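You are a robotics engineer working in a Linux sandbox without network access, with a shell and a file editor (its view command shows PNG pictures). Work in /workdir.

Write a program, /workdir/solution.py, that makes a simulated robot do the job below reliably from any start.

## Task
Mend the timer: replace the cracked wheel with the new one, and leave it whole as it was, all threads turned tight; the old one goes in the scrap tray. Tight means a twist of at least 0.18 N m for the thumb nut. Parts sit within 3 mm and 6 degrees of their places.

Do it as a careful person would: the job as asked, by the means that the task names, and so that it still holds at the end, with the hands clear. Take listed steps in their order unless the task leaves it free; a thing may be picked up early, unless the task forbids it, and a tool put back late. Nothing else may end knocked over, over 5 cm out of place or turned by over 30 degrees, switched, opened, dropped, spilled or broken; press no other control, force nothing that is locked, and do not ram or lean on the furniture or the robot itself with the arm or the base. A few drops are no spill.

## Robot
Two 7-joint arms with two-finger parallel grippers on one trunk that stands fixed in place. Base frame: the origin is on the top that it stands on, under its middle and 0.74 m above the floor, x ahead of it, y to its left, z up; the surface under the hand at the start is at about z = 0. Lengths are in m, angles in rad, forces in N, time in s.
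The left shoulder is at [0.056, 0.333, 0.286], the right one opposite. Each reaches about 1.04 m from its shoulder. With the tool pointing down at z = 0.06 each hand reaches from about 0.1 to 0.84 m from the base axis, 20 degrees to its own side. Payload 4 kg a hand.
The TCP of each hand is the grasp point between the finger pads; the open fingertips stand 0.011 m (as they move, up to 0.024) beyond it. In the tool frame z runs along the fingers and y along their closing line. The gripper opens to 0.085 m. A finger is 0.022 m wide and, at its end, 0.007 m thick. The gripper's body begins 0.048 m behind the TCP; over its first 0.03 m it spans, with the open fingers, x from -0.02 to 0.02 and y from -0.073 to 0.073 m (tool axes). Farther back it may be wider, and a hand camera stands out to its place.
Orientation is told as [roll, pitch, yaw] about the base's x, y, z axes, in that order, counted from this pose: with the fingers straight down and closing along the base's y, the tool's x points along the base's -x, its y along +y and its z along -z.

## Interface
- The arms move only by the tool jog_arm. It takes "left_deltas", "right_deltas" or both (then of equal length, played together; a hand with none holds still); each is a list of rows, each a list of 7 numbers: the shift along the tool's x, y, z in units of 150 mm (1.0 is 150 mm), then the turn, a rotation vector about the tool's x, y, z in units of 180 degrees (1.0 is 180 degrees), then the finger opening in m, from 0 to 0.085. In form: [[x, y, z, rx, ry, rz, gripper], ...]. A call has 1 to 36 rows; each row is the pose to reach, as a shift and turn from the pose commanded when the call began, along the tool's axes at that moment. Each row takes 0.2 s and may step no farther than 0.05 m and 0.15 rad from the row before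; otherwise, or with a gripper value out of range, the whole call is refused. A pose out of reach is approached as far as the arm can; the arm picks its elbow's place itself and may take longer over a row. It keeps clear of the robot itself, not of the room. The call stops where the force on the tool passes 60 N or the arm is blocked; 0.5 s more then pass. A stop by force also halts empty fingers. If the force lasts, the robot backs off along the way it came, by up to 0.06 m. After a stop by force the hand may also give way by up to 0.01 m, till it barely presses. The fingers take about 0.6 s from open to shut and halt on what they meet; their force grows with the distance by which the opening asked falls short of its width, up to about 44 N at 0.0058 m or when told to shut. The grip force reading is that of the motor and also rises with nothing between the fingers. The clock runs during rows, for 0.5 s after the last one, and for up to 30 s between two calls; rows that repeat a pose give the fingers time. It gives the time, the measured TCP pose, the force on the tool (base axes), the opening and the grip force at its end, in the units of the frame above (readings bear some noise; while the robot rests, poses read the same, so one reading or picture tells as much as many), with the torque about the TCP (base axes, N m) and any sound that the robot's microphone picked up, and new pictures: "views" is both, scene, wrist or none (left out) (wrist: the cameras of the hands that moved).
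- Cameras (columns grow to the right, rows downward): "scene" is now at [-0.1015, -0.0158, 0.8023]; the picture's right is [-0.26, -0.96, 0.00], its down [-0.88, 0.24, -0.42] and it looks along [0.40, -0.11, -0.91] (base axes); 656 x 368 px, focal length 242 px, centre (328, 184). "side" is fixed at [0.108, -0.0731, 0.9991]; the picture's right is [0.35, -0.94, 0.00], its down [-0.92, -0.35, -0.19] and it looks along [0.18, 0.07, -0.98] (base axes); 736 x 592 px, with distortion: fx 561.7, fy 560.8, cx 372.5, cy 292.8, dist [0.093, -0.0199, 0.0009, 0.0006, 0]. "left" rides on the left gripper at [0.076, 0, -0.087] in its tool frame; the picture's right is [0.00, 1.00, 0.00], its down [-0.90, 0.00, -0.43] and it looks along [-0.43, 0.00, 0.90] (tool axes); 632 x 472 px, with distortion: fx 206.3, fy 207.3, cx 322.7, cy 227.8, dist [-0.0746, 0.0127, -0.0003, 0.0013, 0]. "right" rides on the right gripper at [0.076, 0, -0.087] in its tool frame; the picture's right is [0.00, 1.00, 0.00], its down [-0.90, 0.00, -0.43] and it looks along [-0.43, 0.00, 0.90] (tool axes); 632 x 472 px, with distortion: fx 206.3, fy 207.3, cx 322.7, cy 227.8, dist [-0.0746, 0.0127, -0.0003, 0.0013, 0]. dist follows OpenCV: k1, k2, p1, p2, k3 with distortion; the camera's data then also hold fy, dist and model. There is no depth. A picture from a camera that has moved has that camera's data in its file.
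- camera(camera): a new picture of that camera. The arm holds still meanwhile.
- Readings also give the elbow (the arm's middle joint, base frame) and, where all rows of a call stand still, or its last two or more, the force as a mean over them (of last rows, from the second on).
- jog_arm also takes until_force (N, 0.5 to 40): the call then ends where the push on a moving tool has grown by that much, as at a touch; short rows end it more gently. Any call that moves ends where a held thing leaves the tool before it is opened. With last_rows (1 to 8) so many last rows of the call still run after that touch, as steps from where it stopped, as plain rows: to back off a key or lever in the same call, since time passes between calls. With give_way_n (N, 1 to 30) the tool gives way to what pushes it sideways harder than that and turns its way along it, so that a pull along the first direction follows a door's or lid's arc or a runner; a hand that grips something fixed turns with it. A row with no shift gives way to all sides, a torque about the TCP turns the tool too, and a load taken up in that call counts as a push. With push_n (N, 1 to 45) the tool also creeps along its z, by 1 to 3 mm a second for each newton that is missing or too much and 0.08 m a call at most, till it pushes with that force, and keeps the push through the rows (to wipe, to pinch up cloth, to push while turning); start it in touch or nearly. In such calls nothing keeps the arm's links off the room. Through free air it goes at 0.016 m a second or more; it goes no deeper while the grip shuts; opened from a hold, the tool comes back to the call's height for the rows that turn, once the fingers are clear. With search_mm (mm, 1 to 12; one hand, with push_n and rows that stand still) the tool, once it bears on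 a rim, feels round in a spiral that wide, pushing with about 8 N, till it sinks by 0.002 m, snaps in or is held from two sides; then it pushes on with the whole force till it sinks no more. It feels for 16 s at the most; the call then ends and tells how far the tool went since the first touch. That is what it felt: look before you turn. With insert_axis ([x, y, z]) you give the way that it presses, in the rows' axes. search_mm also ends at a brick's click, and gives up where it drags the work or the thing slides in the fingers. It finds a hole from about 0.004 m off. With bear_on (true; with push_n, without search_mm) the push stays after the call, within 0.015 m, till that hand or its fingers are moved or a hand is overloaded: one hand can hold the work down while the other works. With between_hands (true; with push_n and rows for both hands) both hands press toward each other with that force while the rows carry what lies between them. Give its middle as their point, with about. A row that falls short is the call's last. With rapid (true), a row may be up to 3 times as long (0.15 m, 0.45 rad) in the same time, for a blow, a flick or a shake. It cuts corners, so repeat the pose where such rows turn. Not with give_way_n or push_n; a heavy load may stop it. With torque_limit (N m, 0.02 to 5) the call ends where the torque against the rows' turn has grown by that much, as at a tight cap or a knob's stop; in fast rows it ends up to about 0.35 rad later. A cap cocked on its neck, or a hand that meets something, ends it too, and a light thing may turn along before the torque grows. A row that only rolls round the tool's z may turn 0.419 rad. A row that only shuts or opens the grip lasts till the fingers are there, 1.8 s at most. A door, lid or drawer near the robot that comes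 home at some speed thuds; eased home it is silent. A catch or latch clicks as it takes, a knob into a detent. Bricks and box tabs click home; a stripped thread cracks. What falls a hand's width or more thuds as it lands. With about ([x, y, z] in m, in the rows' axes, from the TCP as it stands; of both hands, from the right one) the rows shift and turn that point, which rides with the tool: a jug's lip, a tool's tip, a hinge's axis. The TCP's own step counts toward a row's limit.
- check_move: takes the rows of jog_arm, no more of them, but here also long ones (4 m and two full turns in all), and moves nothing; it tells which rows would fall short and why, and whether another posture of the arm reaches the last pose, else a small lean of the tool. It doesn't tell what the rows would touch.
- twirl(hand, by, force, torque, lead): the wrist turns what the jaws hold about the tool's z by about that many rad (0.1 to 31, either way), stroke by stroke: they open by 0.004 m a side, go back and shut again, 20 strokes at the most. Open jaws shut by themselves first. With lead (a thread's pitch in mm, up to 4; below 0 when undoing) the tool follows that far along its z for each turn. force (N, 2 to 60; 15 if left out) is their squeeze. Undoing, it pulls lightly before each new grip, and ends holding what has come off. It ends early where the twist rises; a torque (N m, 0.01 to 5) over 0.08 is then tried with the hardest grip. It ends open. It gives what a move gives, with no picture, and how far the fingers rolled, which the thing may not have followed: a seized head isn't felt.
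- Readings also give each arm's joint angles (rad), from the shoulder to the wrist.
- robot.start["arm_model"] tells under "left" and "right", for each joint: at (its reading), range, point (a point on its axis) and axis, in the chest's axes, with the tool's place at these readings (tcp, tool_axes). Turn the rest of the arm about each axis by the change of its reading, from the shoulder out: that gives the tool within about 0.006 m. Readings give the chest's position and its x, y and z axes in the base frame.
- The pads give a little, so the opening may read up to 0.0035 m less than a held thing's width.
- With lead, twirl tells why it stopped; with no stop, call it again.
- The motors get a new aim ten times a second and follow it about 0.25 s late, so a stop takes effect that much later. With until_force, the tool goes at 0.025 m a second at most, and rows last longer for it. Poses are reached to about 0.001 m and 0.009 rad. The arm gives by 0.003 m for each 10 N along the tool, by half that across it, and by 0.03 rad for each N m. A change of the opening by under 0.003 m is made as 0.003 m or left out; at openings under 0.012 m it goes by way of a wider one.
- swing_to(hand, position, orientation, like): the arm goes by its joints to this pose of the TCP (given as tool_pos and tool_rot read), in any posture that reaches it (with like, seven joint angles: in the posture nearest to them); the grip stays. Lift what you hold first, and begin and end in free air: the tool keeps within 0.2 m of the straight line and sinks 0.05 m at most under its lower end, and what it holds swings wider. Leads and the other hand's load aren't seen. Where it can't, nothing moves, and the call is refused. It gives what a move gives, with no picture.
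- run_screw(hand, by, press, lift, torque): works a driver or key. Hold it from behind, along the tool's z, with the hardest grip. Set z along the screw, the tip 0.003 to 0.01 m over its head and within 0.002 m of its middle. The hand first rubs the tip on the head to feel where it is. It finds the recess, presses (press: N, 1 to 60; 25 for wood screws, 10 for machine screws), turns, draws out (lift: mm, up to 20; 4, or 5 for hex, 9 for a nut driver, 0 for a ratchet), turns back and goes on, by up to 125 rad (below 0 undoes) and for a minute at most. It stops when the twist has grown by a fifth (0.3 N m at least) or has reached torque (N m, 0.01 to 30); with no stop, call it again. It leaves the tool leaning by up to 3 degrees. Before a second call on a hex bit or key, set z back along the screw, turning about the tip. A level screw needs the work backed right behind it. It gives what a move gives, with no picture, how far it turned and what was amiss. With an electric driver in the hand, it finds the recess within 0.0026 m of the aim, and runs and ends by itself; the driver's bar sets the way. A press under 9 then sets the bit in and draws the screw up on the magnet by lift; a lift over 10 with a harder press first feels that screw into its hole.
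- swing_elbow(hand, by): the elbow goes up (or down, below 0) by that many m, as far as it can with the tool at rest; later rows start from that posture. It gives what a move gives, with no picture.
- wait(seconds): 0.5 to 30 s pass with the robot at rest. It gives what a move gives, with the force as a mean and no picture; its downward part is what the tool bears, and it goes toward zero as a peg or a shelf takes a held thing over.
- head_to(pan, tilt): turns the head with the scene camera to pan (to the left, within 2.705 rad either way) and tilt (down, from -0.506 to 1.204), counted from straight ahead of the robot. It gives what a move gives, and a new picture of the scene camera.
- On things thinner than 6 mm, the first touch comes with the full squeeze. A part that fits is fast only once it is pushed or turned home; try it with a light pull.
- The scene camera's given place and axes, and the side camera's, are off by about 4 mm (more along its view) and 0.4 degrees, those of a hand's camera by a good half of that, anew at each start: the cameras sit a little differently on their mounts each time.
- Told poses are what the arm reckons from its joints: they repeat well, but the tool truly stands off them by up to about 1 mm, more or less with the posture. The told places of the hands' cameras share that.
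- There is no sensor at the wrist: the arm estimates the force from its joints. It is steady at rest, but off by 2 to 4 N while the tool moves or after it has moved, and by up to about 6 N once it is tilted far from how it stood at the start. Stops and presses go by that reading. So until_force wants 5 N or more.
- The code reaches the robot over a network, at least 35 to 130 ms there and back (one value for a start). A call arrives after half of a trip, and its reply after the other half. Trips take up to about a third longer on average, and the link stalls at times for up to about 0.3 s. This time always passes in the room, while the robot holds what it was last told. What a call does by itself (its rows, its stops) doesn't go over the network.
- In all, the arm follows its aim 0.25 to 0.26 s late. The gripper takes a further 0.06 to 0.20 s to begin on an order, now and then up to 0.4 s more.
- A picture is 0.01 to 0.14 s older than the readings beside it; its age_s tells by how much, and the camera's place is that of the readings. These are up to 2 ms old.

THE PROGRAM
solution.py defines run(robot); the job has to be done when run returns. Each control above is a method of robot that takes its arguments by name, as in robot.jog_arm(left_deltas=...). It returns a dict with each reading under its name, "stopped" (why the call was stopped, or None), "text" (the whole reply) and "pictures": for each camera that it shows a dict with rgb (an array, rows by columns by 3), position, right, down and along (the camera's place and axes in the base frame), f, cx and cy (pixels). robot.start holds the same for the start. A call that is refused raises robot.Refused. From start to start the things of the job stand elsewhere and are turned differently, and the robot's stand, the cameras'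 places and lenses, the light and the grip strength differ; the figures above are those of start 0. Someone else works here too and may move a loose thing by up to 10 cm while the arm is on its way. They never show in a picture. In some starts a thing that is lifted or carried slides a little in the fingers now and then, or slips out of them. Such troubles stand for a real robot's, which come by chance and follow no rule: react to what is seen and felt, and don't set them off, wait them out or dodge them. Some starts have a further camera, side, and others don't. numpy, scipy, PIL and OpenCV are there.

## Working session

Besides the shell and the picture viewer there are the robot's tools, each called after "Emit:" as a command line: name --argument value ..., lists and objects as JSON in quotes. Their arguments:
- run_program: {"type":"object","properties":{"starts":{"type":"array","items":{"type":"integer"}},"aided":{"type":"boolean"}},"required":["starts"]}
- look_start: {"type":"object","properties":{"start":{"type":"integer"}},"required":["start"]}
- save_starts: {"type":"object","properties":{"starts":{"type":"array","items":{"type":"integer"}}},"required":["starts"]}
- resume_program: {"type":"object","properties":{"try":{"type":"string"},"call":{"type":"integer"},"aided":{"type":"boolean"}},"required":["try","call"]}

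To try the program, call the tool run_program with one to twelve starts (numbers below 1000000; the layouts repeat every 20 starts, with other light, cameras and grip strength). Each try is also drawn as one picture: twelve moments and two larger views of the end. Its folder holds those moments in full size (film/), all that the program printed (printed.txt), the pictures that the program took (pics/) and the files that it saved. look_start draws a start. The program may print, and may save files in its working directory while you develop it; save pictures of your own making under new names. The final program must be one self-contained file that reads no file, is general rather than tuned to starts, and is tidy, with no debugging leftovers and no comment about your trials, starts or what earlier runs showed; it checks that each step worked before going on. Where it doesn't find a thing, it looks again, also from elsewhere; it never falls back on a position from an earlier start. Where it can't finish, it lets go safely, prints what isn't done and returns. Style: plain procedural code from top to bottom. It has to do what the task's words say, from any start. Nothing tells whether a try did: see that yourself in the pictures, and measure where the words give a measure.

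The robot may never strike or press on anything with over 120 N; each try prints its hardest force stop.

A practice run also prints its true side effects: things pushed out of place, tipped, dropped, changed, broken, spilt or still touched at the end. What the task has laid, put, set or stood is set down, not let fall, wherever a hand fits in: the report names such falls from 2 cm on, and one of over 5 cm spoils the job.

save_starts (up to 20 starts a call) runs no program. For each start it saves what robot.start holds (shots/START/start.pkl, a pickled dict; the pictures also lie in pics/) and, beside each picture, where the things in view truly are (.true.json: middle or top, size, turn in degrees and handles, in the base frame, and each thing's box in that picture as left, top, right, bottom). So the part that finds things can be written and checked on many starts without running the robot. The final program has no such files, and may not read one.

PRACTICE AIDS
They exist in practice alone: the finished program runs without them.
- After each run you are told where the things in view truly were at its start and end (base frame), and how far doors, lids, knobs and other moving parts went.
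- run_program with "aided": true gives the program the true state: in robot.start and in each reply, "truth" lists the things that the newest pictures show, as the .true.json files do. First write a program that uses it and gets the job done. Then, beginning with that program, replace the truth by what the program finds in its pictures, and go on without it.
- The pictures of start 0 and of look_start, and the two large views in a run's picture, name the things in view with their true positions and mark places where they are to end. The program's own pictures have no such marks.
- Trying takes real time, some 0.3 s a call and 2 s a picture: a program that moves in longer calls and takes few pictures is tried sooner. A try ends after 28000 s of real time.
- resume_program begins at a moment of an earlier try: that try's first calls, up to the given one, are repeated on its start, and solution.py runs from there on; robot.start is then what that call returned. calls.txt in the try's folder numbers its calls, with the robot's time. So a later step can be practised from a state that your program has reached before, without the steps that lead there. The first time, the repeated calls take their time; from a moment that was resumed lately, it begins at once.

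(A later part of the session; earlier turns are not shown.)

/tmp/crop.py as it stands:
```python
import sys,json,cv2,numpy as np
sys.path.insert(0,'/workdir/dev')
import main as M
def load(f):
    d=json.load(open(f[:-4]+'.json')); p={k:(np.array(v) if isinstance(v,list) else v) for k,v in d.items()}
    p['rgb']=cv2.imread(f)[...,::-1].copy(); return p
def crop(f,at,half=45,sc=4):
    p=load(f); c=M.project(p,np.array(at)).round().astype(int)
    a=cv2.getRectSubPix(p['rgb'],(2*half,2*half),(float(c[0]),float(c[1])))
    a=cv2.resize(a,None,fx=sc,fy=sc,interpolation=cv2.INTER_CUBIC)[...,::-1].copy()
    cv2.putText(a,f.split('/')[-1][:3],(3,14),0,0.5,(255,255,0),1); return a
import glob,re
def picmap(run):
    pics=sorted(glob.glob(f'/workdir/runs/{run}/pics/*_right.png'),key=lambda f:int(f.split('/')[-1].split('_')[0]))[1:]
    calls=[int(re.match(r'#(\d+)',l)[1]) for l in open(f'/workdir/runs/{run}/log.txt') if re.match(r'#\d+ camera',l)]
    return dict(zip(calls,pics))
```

Emit:
run_program --starts '[0,2,5,11,12,13,14,15,16,17]' --aided true

```text
start 0: the program ran to its end; ended at 608 s after 303 calls; force stops 0; side effects: none; picture: runs/018_start0/film.png
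truly, at the start (base frame, m): timer bridge middle [0.24, 0.1, 0.05], turned -90.0 degrees; ratchet gear middle [0.24, 0.145, 0.037], turned -90.0 degrees; new wheel middle [0.372, -0.067, 0.007], turned 174.0 degrees; timer gear middle [0.24, 0.053, 0.037], turned -90.0 degrees; thumb nut middle [0.24, 0.18, 0.061], turned -90.0 degrees; thumb nut middle [0.24, 0.02, 0.061], turned -90.0 degrees; winding knob middle [0.24, 0.1, 0.066], turned -90.0 degrees; cracked wheel middle [0.24, 0.1, 0.037], turned -90.0 degrees; meter scrap top [0.27, -0.23, 0.004], turned -90.0 degrees; leaflet middle [0.586, 0.009, 0.133], turned -87.0 degrees; scrap tray middle [0.27, -0.23, 0.015], turned -90.0 degrees; token timer chassis middle [0.24, 0.1, 0.034], turned -90.0 degrees
truly, at the end (base frame, m): timer bridge middle [0.371, 0.1, 0.004], turned -90.0 degrees; ratchet gear middle [0.239, 0.144, 0.037], turned -90.0 degrees; new wheel middle [0.362, 0.261, 0.026], turned 0.0 degrees; timer gear middle [0.238, 0.052, 0.037], turned -92.0 degrees; thumb nut middle [0.269, 0.27, 0.007], turned 109.0 degrees; thumb nut middle [0.281, -0.07, 0.007], turned 108.0 degrees; winding knob middle [0.201, -0.07, 0.011], turned -145.0 degrees; cracked wheel middle [0.266, -0.23, 0.011], turned 0.0 degrees; meter scrap top [0.27, -0.23, 0.004], turned -90.0 degrees; leaflet middle [0.586, 0.009, 0.133], turned -87.0 degrees; scrap tray middle [0.27, -0.23, 0.015], turned -90.0 degrees; repairs book middle [0.6, 0.62, 0.007], turned -10.0 degrees; token timer chassis middle [0.239, 0.099, 0.034], turned -90.0 degrees
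forced drop new wheel
fit the new wheel: the new wheel slipped out of the fingers
fit the new wheel: something lies where the new wheel was to go
something lies where the new wheel was to go
something lies where the new wheel was to go
something lies where the new wheel was to go
something lies where the new wheel was to go
Not done: fit the new wheel; fit the bridge; screw the left nut on; screw the right nut on; press the knob on; slide the timer back

start 2: the program ran to its end; ended at 1371 s after 661 calls; force stops 0; side effects: none; picture: runs/018_start2/film.png
truly, at the start (base frame, m): timer bridge middle [0.29, 0.1, 0.05], turned -90.0 degrees; ratchet gear middle [0.29, 0.145, 0.037], turned -90.0 degrees; new wheel middle [0.275, -0.1, 0.007], turned -89.0 degrees; timer gear middle [0.29, 0.053, 0.037], turned -90.0 degrees; thumb nut middle [0.29, 0.18, 0.061], turned -90.0 degrees; thumb nut middle [0.29, 0.02, 0.061], turned -90.0 degrees; winding knob middle [0.29, 0.1, 0.066], turned -90.0 degrees; cracked wheel middle [0.29, 0.1, 0.037], turned -90.0 degrees; meter scrap top [0.32, -0.23, 0.004], turned -90.0 degrees; leaflet middle [0.552, 0.04, 0.133], turned -102.0 degrees; scrap tray middle [0.32, -0.23, 0.015], turned -90.0 degrees; token timer chassis middle [0.29, 0.1, 0.034], turned -90.0 degrees; porch mug middle [0.65, -0.45, 0.048], turned 50.0 degrees
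truly, at the end (base frame, m): timer bridge middle [0.292, 0.1, 0.05], turned -90.0 degrees; ratchet gear middle [0.293, 0.144, 0.037], turned -90.0 degrees; new wheel middle [0.292, 0.099, 0.037], turned -90.0 degrees; timer gear middle [0.292, 0.052, 0.037], turned -90.0 degrees; thumb nut middle [0.292, 0.179, 0.061], turned -95.0 degrees; thumb nut middle [0.292, 0.019, 0.061], turned 169.0 degrees; winding knob middle [0.292, 0.099, 0.066], turned -90.0 degrees; cracked wheel middle [0.32, -0.228, 0.011], turned 7.0 degrees; meter scrap top [0.321, -0.227, 0.004], turned -89.0 degrees; leaflet middle [0.552, 0.04, 0.133], turned -102.0 degrees; scrap tray middle [0.321, -0.227, 0.015], turned -89.0 degrees; token timer chassis middle [0.292, 0.099, 0.034], turned -90.0 degrees; repairs book middle [0.65, 0.62, 0.007], turned -10.0 degrees
forced flip left nut
screw the left nut on: the fingers did not close on the left nut
forced drop left nut
screw the left nut on: the left nut slipped out of the fingers
screw the left nut on: something is in the way of the hand
screw the left nut on: the left nut slid down over the thread, as it does upside down
forced drop right nut
screw the right nut on: the right nut slipped out of the fingers
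The timer is mended.

start 5: the program ran to its end; ended at 1208 s after 589 calls; force stops 0; side effects: none; picture: runs/018_start5/film.png
truly, at the start (base frame, m): timer bridge middle [0.24, 0.05, 0.05], turned -90.0 degrees; ratchet gear middle [0.24, 0.095, 0.037], turned -90.0 degrees; new wheel middle [0.111, -0.076, 0.007], turned 106.0 degrees; timer gear middle [0.24, 0.003, 0.037], turned -90.0 degrees; thumb nut middle [0.24, 0.13, 0.061], turned -90.0 degrees; thumb nut middle [0.24, -0.03, 0.061], turned -90.0 degrees; winding knob middle [0.24, 0.05, 0.066], turned -90.0 degrees; cracked wheel middle [0.24, 0.05, 0.037], turned -90.0 degrees; meter scrap top [0.324, -0.177, 0.004], turned -155.0 degrees; leaflet middle [0.558, 0.026, 0.133], turned -83.0 degrees; scrap tray middle [0.324, -0.177, 0.015], turned -155.0 degrees; porch mug middle [0.6, -0.5, 0.048], turned 50.0 degrees; token timer chassis middle [0.24, 0.05, 0.034], turned -90.0 degrees; repairs book middle [0.6, 0.57, 0.007], turned -10.0 degrees
truly, at the end (base frame, m): timer bridge middle [0.239, 0.048, 0.05], turned -90.0 degrees; ratchet gear middle [0.24, 0.093, 0.037], turned -90.0 degrees; new wheel middle [0.24, 0.049, 0.037], turned -90.0 degrees; timer gear middle [0.24, 0.001, 0.037], turned -90.0 degrees; thumb nut middle [0.241, 0.128, 0.061], turned 127.0 degrees; thumb nut middle [0.24, -0.032, 0.061], turned -107.0 degrees; winding knob middle [0.24, 0.048, 0.066], turned -89.0 degrees; cracked wheel middle [0.335, -0.196, 0.011], turned -63.0 degrees; meter scrap top [0.335, -0.195, 0.004], turned -153.0 degrees; leaflet middle [0.558, 0.026, 0.133], turned -83.0 degrees; scrap tray middle [0.335, -0.195, 0.015], turned -153.0 degrees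; repairs book middle [0.6, 0.57, 0.007], turned -10.0 degrees; token timer chassis middle [0.24, 0.048, 0.034], turned -90.0 degrees
forced drop right nut
take the right nut off: the right nut slipped out of the fingers
take the right nut off: the fingers did not close on the right nut
forced drop left nut
take the left nut off: the left nut slipped out of the fingers
forced flip new wheel
The timer is mended.

start 11: the program ran to its end; ended at 649 s after 331 calls; force stops 0; side effects: none; picture: runs/018_start11/film.png
truly, at the start (base frame, m): timer bridge middle [0.29, 0.15, 0.05], turned -90.0 degrees; ratchet gear middle [0.29, 0.195, 0.037], turned -90.0 degrees; new wheel middle [0.28, -0.012, 0.007], turned -61.0 degrees; timer gear middle [0.29, 0.103, 0.037], turned -90.0 degrees; thumb nut middle [0.29, 0.23, 0.061], turned -90.0 degrees; thumb nut middle [0.29, 0.07, 0.061], turned -90.0 degrees; winding knob middle [0.29, 0.15, 0.066], turned -90.0 degrees; cracked wheel middle [0.29, 0.15, 0.037], turned -90.0 degrees; meter scrap top [0.32, -0.18, 0.004], turned -90.0 degrees; scrap tray middle [0.32, -0.18, 0.015], turned -90.0 degrees; leaflet middle [0.551, 0.211, 0.133], turned -102.0 degrees; token timer chassis middle [0.29, 0.15, 0.034], turned -90.0 degrees; repairs book middle [0.65, 0.67, 0.007], turned -10.0 degrees
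truly, at the end (base frame, m): timer bridge middle [0.247, 0.149, 0.038], turned -86.0 degrees; ratchet gear middle [0.29, 0.195, 0.037], turned -90.0 degrees; new wheel middle [0.28, -0.012, 0.007], turned -61.0 degrees; timer gear middle [0.29, 0.103, 0.037], turned -90.0 degrees; thumb nut middle [0.211, -0.09, 0.007], turned 128.0 degrees; thumb nut middle [0.379, -0.03, 0.007], turned 108.0 degrees; winding knob middle [0.18, -0.011, 0.011], turned -145.0 degrees; cracked wheel middle [0.29, 0.15, 0.038], turned -94.0 degrees; meter scrap top [0.32, -0.18, 0.004], turned -90.0 degrees; scrap tray middle [0.32, -0.18, 0.015], turned -90.0 degrees; repairs book middle [0.65, 0.67, 0.007], turned -10.0 degrees; porch mug middle [0.65, -0.4, 0.048], turned 50.0 degrees
forced drop left nut
take the left nut off: the left nut slipped out of the fingers
take the left nut off: the fingers did not close on the left nut
forced drop bridge
take the bridge off: the bridge slipped out of the fingers
take the bridge off: the fingers did not close on the bridge
take the bridge off: the fingers did not close on the bridge
take the bridge off: the fingers did not close on the bridge
take the bridge off: the fingers did not close on the bridge
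take the bridge off: the fingers did not close on the bridge
take the bridge off: the fingers did not close on the bridge
Not done: take the bridge off; put the cracked wheel in the scrap tray; fit the new wheel; fit the bridge; screw the left nut on; screw the right nut on; press the knob on; slide the timer back

start 12: the program ran to its end; ended at 522 s after 256 calls; force stops 0; side effects: none; picture: runs/018_start12/film.png
truly, at the start (base frame, m): timer bridge middle [0.24, 0.05, 0.05], turned -90.0 degrees; ratchet gear middle [0.24, 0.095, 0.037], turned -90.0 degrees; new wheel middle [0.376, 0.038, 0.007], turned 94.0 degrees; timer gear middle [0.24, 0.003, 0.037], turned -90.0 degrees; thumb nut middle [0.24, 0.13, 0.061], turned -90.0 degrees; thumb nut middle [0.24, -0.03, 0.061], turned -90.0 degrees; winding knob middle [0.24, 0.05, 0.066], turned -90.0 degrees; cracked wheel middle [0.24, 0.05, 0.037], turned -90.0 degrees; meter scrap top [0.177, -0.137, 0.004], turned 179.0 degrees; leaflet middle [0.525, 0.078, 0.133], turned -89.0 degrees; token timer chassis middle [0.24, 0.05, 0.034], turned -90.0 degrees; scrap tray middle [0.177, -0.137, 0.015], turned 179.0 degrees
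truly, at the end (base frame, m): timer bridge middle [0.328, 0.001, 0.004], turned -90.0 degrees; ratchet gear middle [0.241, 0.093, 0.037], turned -90.0 degrees; new wheel middle [0.376, 0.038, 0.007], turned 94.0 degrees; timer gear middle [0.24, 0.001, 0.037], turned -90.0 degrees; thumb nut middle [0.308, 0.221, 0.007], turned 109.0 degrees; thumb nut middle [0.37, 0.131, 0.007], turned 109.0 degrees; winding knob middle [0.23, 0.22, 0.011], turned -145.0 degrees; cracked wheel middle [0.241, 0.048, 0.037], turned -90.0 degrees; meter scrap top [0.177, -0.137, 0.004], turned 179.0 degrees; leaflet middle [0.525, 0.078, 0.133], turned -89.0 degrees; scrap tray middle [0.177, -0.137, 0.015], turned 179.0 degrees; repairs book middle [0.6, 0.57, 0.007], turned -10.0 degrees; token timer chassis middle [0.241, 0.048, 0.034], turned -90.0 degrees
take the bridge off: the bridge slipped out of the fingers
take the bridge off: something is in the way of the hand
take the bridge off: something is in the way of the hand
take the bridge off: something is in the way of the hand
take the bridge off: something is in the way of the hand
take the bridge off: something is in the way of the hand
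take the bridge off: something is in the way of the hand
Not done: take the bridge off; put the cracked wheel in the scrap tray; fit the new wheel; fit the bridge; screw the left nut on; screw the right nut on; press the knob on; slide the timer back

start 13: the program ran to its end; ended at 1187 s after 569 calls; force stops 0; side effects: none; picture: runs/018_start13/film.png
truly, at the start (base frame, m): timer bridge middle [0.24, 0.15, 0.05], turned -90.0 degrees; ratchet gear middle [0.24, 0.195, 0.037], turned -90.0 degrees; new wheel middle [0.275, -0.056, 0.007], turned 73.0 degrees; timer gear middle [0.24, 0.103, 0.037], turned -90.0 degrees; thumb nut middle [0.24, 0.23, 0.061], turned -90.0 degrees; thumb nut middle [0.24, 0.07, 0.061], turned -90.0 degrees; winding knob middle [0.24, 0.15, 0.066], turned -90.0 degrees; cracked wheel middle [0.24, 0.15, 0.037], turned -90.0 degrees; meter scrap top [0.27, -0.18, 0.004], turned -90.0 degrees; leaflet middle [0.51, 0.068, 0.133], turned -99.0 degrees; scrap tray middle [0.27, -0.18, 0.015], turned -90.0 degrees; repairs book middle [0.6, 0.67, 0.007], turned -10.0 degrees; token timer chassis middle [0.24, 0.15, 0.034], turned -90.0 degrees; porch mug middle [0.6, -0.4, 0.048], turned 50.0 degrees
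truly, at the end (base frame, m): timer bridge middle [0.241, 0.149, 0.05], turned -90.0 degrees; ratchet gear middle [0.24, 0.194, 0.037], turned -90.0 degrees; new wheel middle [0.241, 0.149, 0.037], turned 89.0 degrees; timer gear middle [0.241, 0.102, 0.037], turned -90.0 degrees; thumb nut middle [0.241, 0.229, 0.061], turned -161.0 degrees; thumb nut middle [0.241, 0.069, 0.061], turned 178.0 degrees; winding knob middle [0.241, 0.149, 0.066], turned -86.0 degrees; cracked wheel middle [0.269, -0.18, 0.011], turned -2.0 degrees; meter scrap top [0.27, -0.18, 0.004], turned -90.0 degrees; leaflet middle [0.51, 0.068, 0.133], turned -99.0 degrees; scrap tray middle [0.27, -0.18, 0.015], turned -90.0 degrees; repairs book middle [0.6, 0.67, 0.007], turned -10.0 degrees; porch mug middle [0.6, -0.4, 0.048], turned 50.0 degrees
forced drop right nut
take the right nut off: the right nut slipped out of the fingers
forced drop left nut
take the left nut off: the left nut slipped out of the fingers
take the left nut off: the fingers did not close on the left nut
forced drop new wheel
fit the new wheel: the new wheel slipped out of the fingers
fit the new wheel: the fingers did not close on the new wheel
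The timer is mended.

start 14: the program ran to its end; ended at 1102 s after 507 calls; force stops 0; side effects: none; picture: runs/018_start14/film.png
truly, at the start (base frame, m): timer bridge middle [0.29, 0.1, 0.05], turned -90.0 degrees; ratchet gear middle [0.29, 0.145, 0.037], turned -90.0 degrees; new wheel middle [0.327, -0.085, 0.007], turned 128.0 degrees; timer gear middle [0.29, 0.053, 0.037], turned -90.0 degrees; thumb nut middle [0.29, 0.18, 0.061], turned -90.0 degrees; thumb nut middle [0.29, 0.02, 0.061], turned -90.0 degrees; winding knob middle [0.29, 0.1, 0.066], turned -90.0 degrees; cracked wheel middle [0.29, 0.1, 0.037], turned -90.0 degrees; meter scrap top [0.32, -0.23, 0.004], turned -90.0 degrees; leaflet middle [0.533, 0.027, 0.133], turned -91.0 degrees; token timer chassis middle [0.29, 0.1, 0.034], turned -90.0 degrees; scrap tray middle [0.32, -0.23, 0.015], turned -90.0 degrees
truly, at the end (base frame, m): timer bridge middle [0.289, 0.1, 0.05], turned -90.0 degrees; ratchet gear middle [0.289, 0.144, 0.037], turned -90.0 degrees; new wheel middle [0.288, 0.099, 0.037], turned 96.0 degrees; timer gear middle [0.289, 0.052, 0.037], turned -90.0 degrees; thumb nut middle [0.29, 0.179, 0.061], turned -18.0 degrees; thumb nut middle [0.288, 0.019, 0.061], turned -164.0 degrees; winding knob middle [0.289, 0.099, 0.066], turned -91.0 degrees; cracked wheel middle [0.319, -0.231, 0.011], turned 0.0 degrees; meter scrap top [0.32, -0.23, 0.004], turned -90.0 degrees; leaflet middle [0.533, 0.027, 0.133], turned -91.0 degrees; scrap tray middle [0.32, -0.23, 0.015], turned -90.0 degrees; token timer chassis middle [0.289, 0.099, 0.034], turned -90.0 degrees; repairs book middle [0.65, 0.62, 0.007], turned -10.0 degrees
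fit the bridge: the bridge did not go onto its pin
forced flip left nut
forced drop left nut
screw the left nut on: the left nut slipped out of the fingers
press the knob on: the knob did not go onto its pin
The timer is mended.

start 15: the program ran to its end; ended at 217 s after 165 calls; force stops 0; side effects: none; picture: runs/018_start15/film.png
truly, at the start (base frame, m): timer bridge middle [0.19, 0.2, 0.05], turned -90.0 degrees; ratchet gear middle [0.19, 0.245, 0.037], turned -90.0 degrees; new wheel middle [0.251, 0.011, 0.007], turned 48.0 degrees; timer gear middle [0.19, 0.153, 0.037], turned -90.0 degrees; thumb nut middle [0.19, 0.28, 0.061], turned -90.0 degrees; thumb nut middle [0.19, 0.12, 0.061], turned -90.0 degrees; winding knob middle [0.19, 0.2, 0.066], turned -90.0 degrees; cracked wheel middle [0.19, 0.2, 0.037], turned -90.0 degrees; meter scrap top [0.22, -0.13, 0.004], turned -90.0 degrees; leaflet middle [0.463, 0.081, 0.133], turned -92.0 degrees; scrap tray middle [0.22, -0.13, 0.015], turned -90.0 degrees; repairs book middle [0.55, 0.72, 0.007], turned -10.0 degrees; token timer chassis middle [0.19, 0.2, 0.034], turned -90.0 degrees
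truly, at the end (base frame, m): timer bridge middle [0.219, 0.188, 0.05], turned -89.0 degrees; ratchet gear middle [0.218, 0.233, 0.037], turned -89.0 degrees; new wheel middle [0.251, 0.011, 0.007], turned 48.0 degrees; timer gear middle [0.219, 0.142, 0.037], turned -89.0 degrees; thumb nut middle [0.218, 0.268, 0.061], turned -89.0 degrees; thumb nut middle [0.22, 0.108, 0.061], turned -89.0 degrees; winding knob middle [0.22, 0.113, 0.079], turned -91.0 degrees; cracked wheel middle [0.219, 0.188, 0.037], turned -89.0 degrees; meter scrap top [0.22, -0.13, 0.004], turned -90.0 degrees; leaflet middle [0.463, 0.081, 0.133], turned -92.0 degrees; porch mug middle [0.55, -0.35, 0.048], turned 50.0 degrees; scrap tray middle [0.22, -0.13, 0.015], turned -90.0 degrees; repairs book middle [0.55, 0.72, 0.007], turned -10.0 degrees
forced drop knob
take the knob off: the knob slipped out of the fingers
take the knob off: the knob is not in sight
take the knob off: the knob is not in sight
take the knob off: the knob is not in sight
take the knob off: the knob is not in sight
take the knob off: the knob is not in sight
take the knob off: the knob is not in sight
Not done: take the knob off; take the right nut off; take the left nut off; take the bridge off; put the cracked wheel in the scrap tray; fit the new wheel; fit the bridge; screw the left nut on; screw the right nut on; press the knob on; slide the timer back

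start 16: the program ran to its end; ended at 1433 s after 695 calls; force stops 2, the hardest at 60 N; side effects: none; picture: runs/018_start16/film.png
truly, at the start (base frame, m): timer bridge middle [0.19, 0.1, 0.05], turned -90.0 degrees; ratchet gear middle [0.19, 0.145, 0.037], turned -90.0 degrees; new wheel middle [0.257, -0.088, 0.007], turned 93.0 degrees; timer gear middle [0.19, 0.053, 0.037], turned -90.0 degrees; thumb nut middle [0.19, 0.18, 0.061], turned -90.0 degrees; thumb nut middle [0.19, 0.02, 0.061], turned -90.0 degrees; winding knob middle [0.19, 0.1, 0.066], turned -90.0 degrees; cracked wheel middle [0.19, 0.1, 0.037], turned -90.0 degrees; meter scrap top [0.13, -0.142, 0.004], turned -149.0 degrees; leaflet middle [0.447, 0.07, 0.133], turned -105.0 degrees; porch mug middle [0.55, -0.45, 0.048], turned 50.0 degrees; token timer chassis middle [0.19, 0.1, 0.034], turned -90.0 degrees; repairs book middle [0.55, 0.62, 0.007], turned -10.0 degrees
truly, at the end (base frame, m): timer bridge middle [0.189, 0.098, 0.05], turned -90.0 degrees; ratchet gear middle [0.189, 0.143, 0.037], turned -90.0 degrees; new wheel middle [0.189, 0.098, 0.037], turned 90.0 degrees; timer gear middle [0.19, 0.051, 0.037], turned -90.0 degrees; thumb nut middle [0.189, 0.178, 0.061], turned 130.0 degrees; thumb nut middle [0.19, 0.018, 0.061], turned 174.0 degrees; winding knob middle [0.189, 0.098, 0.066], turned -177.0 degrees; cracked wheel middle [0.13, -0.144, 0.011], turned -168.0 degrees; meter scrap top [0.13, -0.142, 0.004], turned -149.0 degrees; leaflet middle [0.447, 0.07, 0.133], turned -105.0 degrees; repairs book middle [0.55, 0.62, 0.007], turned -10.0 degrees; scrap tray middle [0.13, -0.142, 0.015], turned -149.0 degrees; porch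 mug middle [0.55, -0.45, 0.048], turned 50.0 degrees
forced drop cracked wheel
put the cracked wheel in the scrap tray: the cracked wheel slipped out of the fingers
put the cracked wheel in the scrap tray: the right arm was stopped: stopped in row 1 (right hand): the force on the tool passed its limit at 60 N (the readings are from after the stop); the commanded pose is now the measured one
forced drop new wheel
fit the new wheel: the new wheel slipped out of the fingers
fit the new wheel: the right arm was stopped: stopped in row 1 (right hand): the force on the tool passed its limit at 60 N (the readings are from after the stop); the commanded pose is now the measured one
forced flip knob
press the knob on: the knob slipped out of the fingers
press the knob on: the knob did not go onto its pin
The timer is mended.

start 17: the program ran to its end; ended at 1375 s after 675 calls; force stops 0; side effects: none; picture: runs/018_start17/film.png
truly, at the start (base frame, m): timer bridge middle [0.29, 0.1, 0.05], turned -90.0 degrees; new wheel middle [0.356, -0.103, 0.007], turned 35.0 degrees; timer gear middle [0.29, 0.053, 0.037], turned -90.0 degrees; thumb nut middle [0.29, 0.18, 0.061], turned -90.0 degrees; thumb nut middle [0.29, 0.02, 0.061], turned -90.0 degrees; winding knob middle [0.29, 0.1, 0.066], turned -90.0 degrees; cracked wheel middle [0.29, 0.1, 0.037], turned -90.0 degrees; meter scrap top [0.32, -0.23, 0.004], turned -90.0 degrees; leaflet middle [0.608, 0.028, 0.133], turned -74.0 degrees; token timer chassis middle [0.29, 0.1, 0.034], turned -90.0 degrees; scrap tray middle [0.32, -0.23, 0.015], turned -90.0 degrees
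truly, at the end (base frame, m): timer bridge middle [0.29, 0.099, 0.05], turned -91.0 degrees; new wheel middle [0.289, 0.1, 0.037], turned 83.0 degrees; timer gear middle [0.29, 0.052, 0.037], turned -90.0 degrees; thumb nut middle [0.29, 0.179, 0.061], turned 42.0 degrees; thumb nut middle [0.29, 0.019, 0.061], turned 130.0 degrees; winding knob middle [0.29, 0.099, 0.066], turned 125.0 degrees; cracked wheel middle [0.32, -0.232, 0.011], turned 0.0 degrees; meter scrap top [0.319, -0.232, 0.004], turned -90.0 degrees; scrap tray middle [0.319, -0.232, 0.015], turned -90.0 degrees; leaflet middle [0.608, 0.028, 0.133], turned -74.0 degrees; token timer chassis middle [0.29, 0.099, 0.034], turned -90.0 degrees; repairs book middle [0.65, 0.62, 0.007], turned -10.0 degrees
forced drop knob
take the knob off: the knob slipped out of the fingers
take the knob off: the fingers did not close on the knob
forced drop new wheel
fit the new wheel: the new wheel slipped out of the fingers
forced flip left nut
forced drop left nut
screw the left nut on: the left nut slipped out of the fingers
screw the left nut on: the left nut slipped out of the fingers
screw the left nut on: the left nut slipped out of the fingers
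press the knob on: the knob did not go onto its pin
The timer is mended.
```

```bash
cd /workdir; dev/ctx 018_start0 2 42 6 180 | grep -v ring; echo; dev/ctx 018_start12 2 32 3 180 | grep -v ring
```

```text
#255 jog_ r3 t507.4 [0.4084, -0.2434, 0.1407] [0.002, -0.525, -1.403] F[0.9, 1.3, -1.7] w 0.0508 q[0.4 0.5 1.9 0.6] 
        TRUE new wheel ([0.41, -0.251, 0.124], 57.0, 180)
#256 jog_ r1 t508.1 [0.4094, -0.2493, 0.1402] [0.002, -0.524, -1.403] F[-0.9, 0.9, -0.8] w 0.0508 q[0.4 0.5 2.  0.6] 
        TRUE new wheel ([0.411, -0.257, 0.124], 57.0, 180)
#257 jog_ r11 t511.1 [0.4097, -0.2501, 0.141] [0.005, 0.962, -1.398] F[-0.8, -0.1, -1.4] w 0.0508 q[-1.   1.   1.9  2. ] 
        TRUE new wheel ([0.407, -0.234, 0.132], 15.0, 95)
#258 jog_ r22 t516.3 [0.4095, -0.2492, 0.0348] [0.004, 0.96, -1.398] F[0.0, 0.8, 0.0] w 0.0508 q[-0.9  1.2  1.9  2.1] until_force STOP row 22 : the force on the tool change
        TRUE new wheel ([0.407, -0.234, 0.026], 15.0, 95)
#259 jog_ r2 t517.6 [0.4097, -0.2499, 0.0345] [0.0, 0.967, -1.4] F[-0.1, 0.4, -0.3] w 0.0508 q[-0.9  1.2  1.9  2.1] until_force STOP row 2 : the force on the tool changed
    put down at 0.010500000000000002
#260 jog_ r1 t518.8 [0.4097, -0.2499, 0.0347] [0.011, 0.951, -1.391] F[0.3, 1.6, -0.7] w 0.0636 q[-0.9  1.2  1.9  2.1] 
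        TRUE new wheel ([0.407, -0.237, 0.026], 10.0, 90)
#261 jog_ r7 t520.8 [0.4094, -0.2495, 0.1102] [0.01, 0.949, -1.393] F[0.7, -0.6, -2.3] w 0.0636 q[-1.   1.1  1.9  2. ] 
#262 jog_ r7 t522.9 [0.4094, -0.2496, 0.1098] [0.004, -0.007, -1.396] F[0.1, 2.1, -2.5] w 0.0636 q[-0.1  0.5  2.1  1.2] 
#263 jog_ r11 t525.6 [0.3786, -0.1176, 0.319] [-0.007, -0.002, 0.005] F[-0.9, 0.9, -0.7] w 0.0853 q[-0.1  0.3  1.6  2.3] 
#264 camera
#265 jog_ r10 t528.3 [0.4117, -0.2443, 0.1097] [-0.003, -0.007, -0.461] F[0.9, 0.7, -0.5] w 0.0853 q[-0.2  0.5  2.1  2. ] 
#266 camera
#267 jog_ r12 t531.3 [0.412, -0.2444, 0.1107] [0.01, 0.0, -2.031] F[0.4, -1.2, -1.0] w 0.0853 q[0.1 0.4 2.1 0.7] 
#268 jog_ r13 t534.5 [0.4119, -0.2445, 0.1101] [0.0, 0.007, 2.678] F[0.8, 0.9, 0.6] w 0.0853 q[ 0.4  0.4  2.1 -0.6] 
#269 camera
    rough [ 0.4054 -0.2364  0.0284] [(0, array([0.07 , 0.034]), True), (0, array([0.072, 0.042]), True)]
    LIES new wheel awkwardly [ 0.4054 -0.2364  0.0284]
    grip_yaw (np.float64(-39.829327075147475), 0.015) 0.048037197440862656
#270 jog_ r21 t539.4 [0.4049, -0.2353, 0.1197] [0.0, -0.01, -0.695] F[1.8, 0.1, -0.2] w 0.0724 q[-0.2  0.5  2.1  1.8] 
#271 jog_ r13 t542.6 [0.4048, -0.2359, 0.0584] [0.0, -0.009, -0.698] F[0.3, -0.2, 1.1] w 0.0724 q[-0.1  0.6  2.1  1.7] until_force
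#272 jog_ r4 t543.9 [0.4052, -0.2363, 0.05] [0.0, -0.011, -0.698] F[0.0, 0.2, 0.2] w 0.0724 q[-0.1  0.6  2.1  1.6] until_force
#273 jog_ r1 t545.5 [0.4054, -0.2364, 0.0502] [0.0, -0.011, -0.698] F[0.1, 0.0, 0.4] w 0.0144 q[-0.1  0.6  2.1  1.6] 
        TRUE new wheel ([0.405, -0.236, 0.026], -41.0, 90)
#274 jog_ r6 t547.2 [0.4053, -0.2364, 0.0807] [0.0, -0.011, -0.698] F[0.7, -0.2, -2.0] w 0.014 q[-0.1  0.5  2.1  1.7] until_force
        TRUE new wheel ([0.405, -0.236, 0.056], -41.0, 90)
#275 jog_ r2 t548.2 [0.4046, -0.2357, 0.1401] [0.002, -0.011, -0.698] F[-0.5, 1.5, -1.8] w 0.014 q[-0.2  0.4  2.   1.8] 
        TRUE new wheel ([0.404, -0.235, 0.116], -41.0, 90)
#276 jog_ r7 t550.2 [0.3591, -0.0592, 0.1381] [-0.007, -0.008, 0.0] F[1.7, 0.1, -1.2] w 0.014 q[0.2 0.6 1.9 1.9] 
        TRUE new wheel ([0.358, -0.059, 0.114], 0.0, 90)
#277 jog_ r22 t554.8 [0.3592, -0.0596, 0.0502] [-0.007, -0.007, 0.0] F[0.2, 0.6, 0.8] w 0.014 q[0.3 0.7 2.  1.8] until_force STOP row 20 : the force on the tool change
        TRUE new wheel ([0.358, -0.06, 0.026], 0.0, 90)
#278 jog_ r13 t556.1 [0.3595, -0.0596, 0.0502] [-0.007, -0.008, 0.0] F[0.2, 0.8, 0.6] w 0.014 q[0.3 0.7 2.  1.8] until_force STOP row 4 : the force on the tool changed
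        TRUE new wheel ([0.359, -0.06, 0.026], 0.0, 90)
    put down at 0.0262
    !!!!! something lies where the new wheel was to go
#279 jog_ r5 t557.7 [0.3599, -0.06, 0.1104] [0.003, 0.007, 0.0] F[0.1, 0.3, -1.4] w 0.014 q[0.2 0.6 1.9 1.9] 
        TRUE new wheel ([0.359, -0.06, 0.086], -1.0, 90)
#280 jog_ r4 t559.8 [0.4312, -0.12, 0.1094] [-0.003, 0.007, -0.178] F[-0.8, 1.1, -1.1] w 0.014 q[0.  0.7 1.8 2. ] 
        TRUE new wheel ([0.43, -0.12, 0.085], -10.0, 90)
#281 jog_ r16 t563.2 [0.4307, -0.1193, 0.05] [-0.003, 0.007, -0.178] F[0.5, 1.9, 0.7] w 0.014 q[0.1 0.8 1.9 1.9] until_force STOP row 14 : the force on the tool change
        TRUE new wheel ([0.43, -0.119, 0.026], -10.0, 90)

#149 jog_ r4 t331.2 [0.2414, 0.0466, 0.1104] [-0.002, 0.005, -1.574] F[1.3, 1.2, -1.5] w 0.04 q[0.7 0.6 1.9 0. ] 
        TRUE timer bridge ([0.241, 0.048, 0.09], -90.0, 0)
#150 jog_ r7 t332.6 [0.3015, -0.0372, 0.1095] [-0.003, 0.007, -1.574] F[1.7, 0.2, 0.5] w 0.0 q[0.4 0.5 2.  0.3]  STOP row 4 : the held thing left the tool;
        TRUE timer bridge ([0.328, 0.001, 0.004], -90.0, 0)
    !!!!! the bridge slipped out of the fingers
#151 jog_ r1 t333.9 [0.3011, -0.0372, 0.1094] [-0.002, -0.003, -1.574] F[1.4, -0.8, 1.3] w 0.0122 q[0.4 0.5 2.  0.3] 
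    ===== take the bridge off
#152 jog_ r13 t337.2 [0.2914, 0.0471, 0.3199] [0.0, -0.002, 0.0] F[0.3, 0.5, -0.3] w 0.0851 q[0.3 0.6 1.4 1.7] 
#153 camera
#154 jog_ r5 t339.0 [0.3519, -0.0377, 0.3202] [0.0, -0.002, -0.004] F[0.6, 1.5, 0.8] w 0.0851 q[0.  0.5 1.5 1.9] 
#155 camera
#156 jog_ r9 t341.7 [0.3297, -0.001, 0.1093] [-0.003, 0.002, -0.01] F[-0.3, 0.1, 0.2] w 0.0851 q[0.3 0.8 1.8 1.6] 
#157 camera
#158 jog_ r12 t345.1 [0.3302, -0.0008, 0.1097] [0.002, -0.002, -1.585] F[-0.5, -0.7, -0.7] w 0.0851 q[0.5 0.6 1.8 0.3] 
#159 jog_ r13 t348.3 [0.331, -0.0005, 0.1096] [-0.002, -0.003, 3.131] F[-1.2, 1.2, 0.1] w 0.0851 q[ 0.8  0.5  1.9 -1. ] 
#160 camera
    rough [ 0.3282 -0.0005  0.0022] [(90, array([0.196, 0.044]), False), (89, array([0.1944, 0.0429]), False)]
    measured bridge [ 0.3285 -0.0001  0.0003] 89.5
    dark bridge 1.0 
    LIES bridge flat [ 0.3285 -0.0001  0.    ]
#161 jog_ r12 t351.6 [0.3289, -0.0002, 0.1097] [0.0, -0.002, -1.574] F[1.9, -0.7, 0.3] w 0.0525 q[0.5 0.6 1.8 0.3] 
#162 jog_ r1 t352.4 [0.329, 0.0001, 0.1101] [0.0, -0.002, -1.578] F[1.3, -0.4, 0.3] w 0.0525 q[0.5 0.6 1.8 0.3] 
#163 jog_ r16 t355.6 [0.3286, 0.0, 0.0564] [-0.002, -0.002, -1.576] F[0.6, 0.6, 2.3] w 0.0525 q[0.5 0.7 1.9 0.2] until_force STOP row 13 : the force on the tool change
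#164 jog_ r18 t356.9 [0.3288, 0.0, 0.0564] [-0.002, -0.002, -1.576] F[0.7, 0.3, 1.8] w 0.0525 q[0.6 0.7 1.9 0.2] until_force STOP row 3 : the force on the tool changed
    !!!!! something is in the way of the hand
#165 jog_ r5 t358.5 [0.3282, -0.0005, 0.1104] [0.002, 0.0, -1.578] F[1.0, -0.6, 0.5] w 0.0525 q[0.5 0.6 1.9 0.3] 
#166 jog_ r8 t360.7 [0.3274, -0.0004, 0.3308] [0.004, 0.002, -1.578] F[1.6, 1.0, -0.3] w 0.0525 q[0.4 0.3 1.4 0.5] 
#167 jog_ r12 t363.9 [0.4188, -0.1511, 0.3298] [0.003, -0.002, -0.004] F[0.3, -1.1, 0.9] w 0.0851 q[-0.3  0.4  1.5  2.4] 
```

```bash
cd /workdir; dev/ctx 018_start11 4 28 3 180 | grep -v ring; grep "rough\|LIES\|did not close" runs/018_start11/log.txt | tail -18 | cut -c1-150; cat > /tmp/a.py <<'E'
exec(open('/tmp/crop.py').read())
m=picmap('018_start11'); ks=sorted(m)[-3:]
m2=picmap('018_start15'); k2=sorted(m2)[-5:-2]
rows=[[crop(m[n],(0.26,0.15,0.04),130,2) for n in ks],[crop(m2[n],(0.22,0.12,0.07),52,5) for n in k2]]
cv2.imwrite('v/a.png',np.vstack([np.hstack(r) for r in rows]))
E
python /tmp/a.py
```

```text
    FORCED DROP bridge [0.2695 0.1498 0.11  ]
#212 jog_ r1 t452.3 [0.2697, 0.15, 0.1104] [0.005, -0.002, -1.566] F[0.4, 0.5, -0.3] w 0.0488 q[1.2 0.7 1.5 0.4] 
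        TRUE timer bridge ([0.247, 0.149, 0.038], -86.0, 26)
        TRUE cracked wheel ([0.29, 0.15, 0.038], -94.0, 6)
#213 jog_ r4 t453.7 [0.1598, 0.149, 0.1099] [0.005, -0.004, -1.569] F[0.8, 0.4, -0.2] w 0.0 q[1.4 0.6 1.6 0.2] 
    !!!!! the bridge slipped out of the fingers
#214 jog_ r1 t454.7 [0.1597, 0.1492, 0.11] [0.005, -0.002, -1.567] F[0.3, 0.0, 0.1] w 0.0121 q[1.4 0.6 1.6 0.2] 
    ===== take the bridge off
#215 jog_ r13 t457.9 [0.3382, 0.1496, 0.32] [-0.002, -0.005, 0.002] F[0.2, 0.9, -1.0] w 0.0851 q[0.9 0.6 1.  2. ] 
#216 camera
#217 jog_ r4 t459.4 [0.2486, 0.1491, 0.3202] [0.0, -0.007, 0.002] F[0.3, -0.3, -0.1] w 0.0851 q[1.  0.5 1.1 1.8] 
#218 camera
#219 jog_ r9 t462.0 [0.2539, 0.1466, 0.1097] [-0.004, 0.0, 0.063] F[0.4, -0.3, -0.1] w 0.0851 q[1.  0.7 1.5 1.8] 
#220 camera
#221 jog_ r12 t465.1 [0.2537, 0.1476, 0.1101] [0.0, -0.002, -1.512] F[0.2, -0.3, -0.2] w 0.0851 q[1.2 0.7 1.5 0.5] 
#222 jog_ r13 t468.2 [0.2542, 0.1475, 0.1099] [0.004, -0.002, -3.079] F[0.0, 0.4, -0.4] w 0.0851 q[ 1.5  0.7  1.5 -0.8] 
#223 camera
    rough [0.2471 0.1492 0.0362] [(94, array([0.2449, 0.0593]), False), (94, array([0.2469, 0.0427]), False)]
    LIES bridge awkwardly [0.2471 0.1492 0.0362]
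#224 jog_ r12 t471.4 [0.247, 0.1488, 0.1202] [0.004, 0.0, -1.503] F[0.9, -0.1, -0.3] w 0.0605 q[1.2 0.7 1.5 0.5] 
#225 jog_ r11 t474.0 [0.2462, 0.1494, 0.0796] [0.003, 0.0, -1.506] F[0.9, -0.6, 1.6] w 0.0605 q[1.2 0.7 1.6 0.5] until_force STOP row 10 : the force on the tool change
#226 jog_ r9 t475.5 [0.2471, 0.1491, 0.0796] [0.005, 0.002, -1.506] F[1.0, -0.1, 2.0] w 0.0605 q[1.2 0.7 1.6 0.5] until_force STOP row 4 : the force on the tool changed
#227 jog_ r1 t476.4 [0.247, 0.1488, 0.0825] [-0.004, -0.005, -1.508] F[0.6, -0.5, -0.3] w 0.0605 q[1.2 0.7 1.6 0.5] 
#228 jog_ r1 t477.8 [0.2469, 0.1489, 0.0826] [-0.004, -0.005, -1.508] F[0.6, -0.5, -0.5] w 0.0 q[1.2 0.7 1.6 0.5] 
    !!!!! the fingers did not close on the bridge
#229 jog_ r1 t478.9 [0.2469, 0.1488, 0.0826] [-0.004, -0.005, -1.508] F[0.6, -0.5, -0.6] w 0.0121 q[1.2 0.7 1.6 0.5] 
#230 jog_ r3 t480.1 [0.2469, 0.1495, 0.1105] [-0.004, -0.005, -1.508] F[1.1, 0.4, -0.3] w 0.0121 q[1.2 0.7 1.5 0.5] 
#231 jog_ r8 t482.3 [0.2472, 0.1494, 0.3303] [-0.004, -0.005, -1.508] F[-0.6, 0.5, 0.7] w 0.0121 q[1.2 0.5 1.1 0.5] 
    rough [0.2471 0.1492 0.0362] [(94, array([0.2449, 0.0593]), False), (94, array([0.2469, 0.0427]), False)]
    LIES bridge awkwardly [0.2471 0.1492 0.0362]
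    !!!!! the fingers did not close on the bridge
    rough [0.2467 0.1489 0.0366] [(94, array([0.2451, 0.0593]), False), (93, array([0.2447, 0.0436]), False)]
    LIES bridge awkwardly [0.2467 0.1489 0.0366]
    !!!!! the fingers did not close on the bridge
    rough [0.2466 0.1491 0.0359] [(94, array([0.2448, 0.0598]), False), (93, array([0.2466, 0.043 ]), False)]
    LIES bridge awkwardly [0.2466 0.1491 0.0359]
    !!!!! the fingers did not close on the bridge
    rough [0.2467 0.149  0.0362] [(94, array([0.2449, 0.0594]), False), (93, array([0.2467, 0.0436]), False)]
    LIES bridge awkwardly [0.2467 0.149  0.0362]
    !!!!! the fingers did not close on the bridge
    rough [0.2469 0.1493 0.036 ] [(94, array([0.2447, 0.0589]), False), (93, array([0.2466, 0.0433]), False)]
    LIES bridge awkwardly [0.2469 0.1493 0.036 ]
    !!!!! the fingers did not close on the bridge
    rough [0.2465 0.1488 0.0362] [(94, array([0.2449, 0.0597]), False), (93, array([0.2448, 0.0445]), False)]
    LIES bridge awkwardly [0.2465 0.1488 0.0362]
    !!!!! the fingers did not close on the bridge
```

View /workdir/v/a.png

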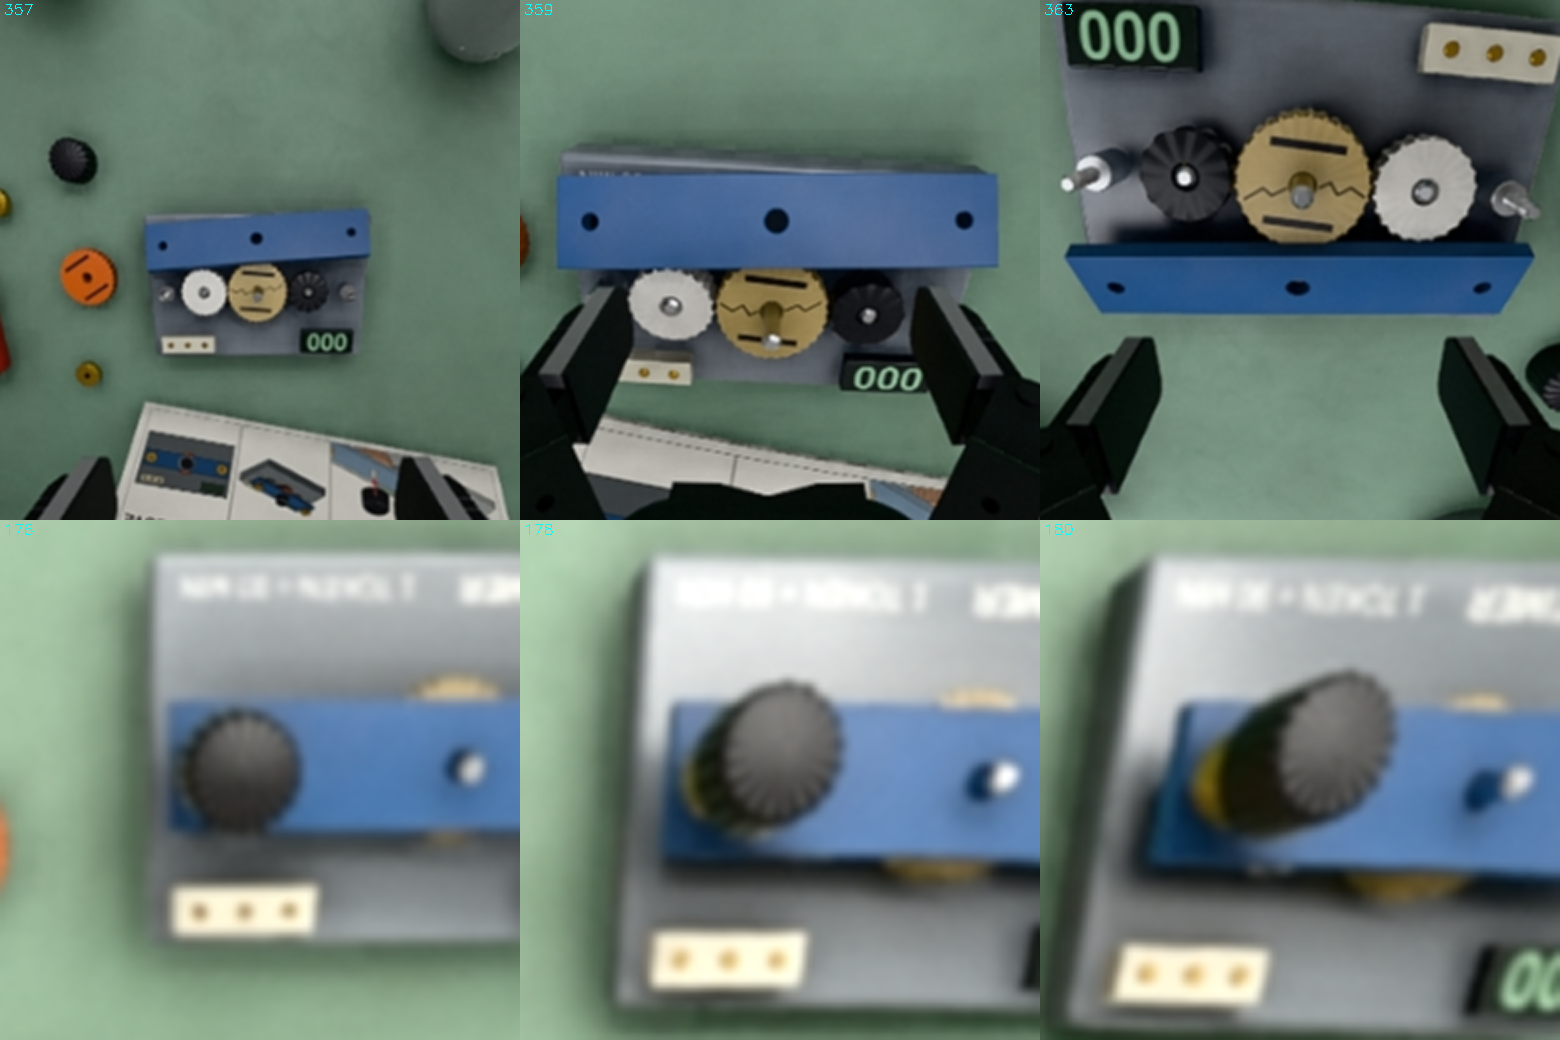

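```bash
cd /workdir; cat > /tmp/slips.py <<'E'
import re,glob,sys,numpy as np
n=0;runs=0
for f in sorted(glob.glob('/workdir/runs/*/log.txt')):
    run=f.split('/')[-2]
    if run[:3]<sys.argv[1]: continue
    L=open(f).read().split('\n'); runs+=1; timer=None; step=''
    for i,l in enumerate(L):
        g=re.match(r'\s+timer \[(.*)\]',l)
        if g: timer=np.array(g[1].split(),float)
        if '=====' in l: step=l.strip()[6:20]
        if 'slipped out' in l and not any('FORCED DROP' in x for x in L[max(0,i-12):i]):
            j=i
            while not L[j].startswith('#'): j-=1
            p=np.array(eval(re.search(r't[\d.]+ (\[.*?\])',L[j])[1]))
            lies=next((x.strip() for x in L[i:i+60] if 'LIES' in x),'')
            g=re.search(r'\[(.*)\]',lies); at=(np.array(g[1].split(),float)-timer).round(2) if g else ''
            print(run,step,'|',l.split('the ')[1].split(' slipped')[0],(p-timer).round(2),lies[5:].split('[')[0].split(' ',1)[-1][-12:],at)
print(runs)
E
python /tmp/slips.py 008
```

```text
012_start16 take the bridg | bridge [0.1  0.05 0.11]  
012_start16 put the cracke | cracked wheel [0.13 0.07 0.08]  
012_start5 fit the new wh | new wheel [-0.03 -0.16  0.1 ]  
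014_start12 screw the righ | right nut [ 0.08 -0.17  0.09]  
014_start12 screw the righ | right nut [ 0.11 -0.14  0.11]  
014_start16 fit the bridge | bridge [0.13 0.12 0.07]  
014_start19 take the left  | left nut [-0.03  0.17  0.11]  
014_start19 fit the bridge | bridge [-0.    0.    0.08]  
014_start9 take the bridg | bridge [-0.13  0.    0.11]  
014_start9 fit the bridge | bridge [ 0.15 -0.33  0.11]  
015_start11 take the left  | left nut [-0.04  0.16  0.11]  
015_start11 take the left  | left nut [-0.01  0.12  0.05]  
015_start11 take the left  | left nut [0.02 0.13 0.11]  
015_start17 press the knob | knob [-0.   -0.17  0.15]  
015_start18 take the left  | left nut [0.05 0.17 0.06]  
015_start7 press the knob | knob [ 0.11 -0.12  0.14]  
016_start16 nut off | right nut [ 0.05 -0.19  0.11] nut flat  [ 0.03 -0.15  0.  ]
016_start16 flip right nut | right nut [ 0.08 -0.25  0.09] t awkwardly  [ 0.07 -0.25  0.  ]
018_start12 take the bridg | bridge [ 0.06 -0.08  0.11] flat  [ 0.09 -0.05  0.  ]
018_start16 press the knob | knob [ 0.19 -0.41  0.14] on edge  [ 0.16 -0.43  0.  ]
018_start17 screw the left | left nut [ 0.12 -0.19  0.14] nut on edge  [ 0.12 -0.2   0.  ]
018_start17 screw the left | left nut [ 0.06 -0.13  0.14] nut on edge  [ 0.09 -0.16  0.  ]
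58
```

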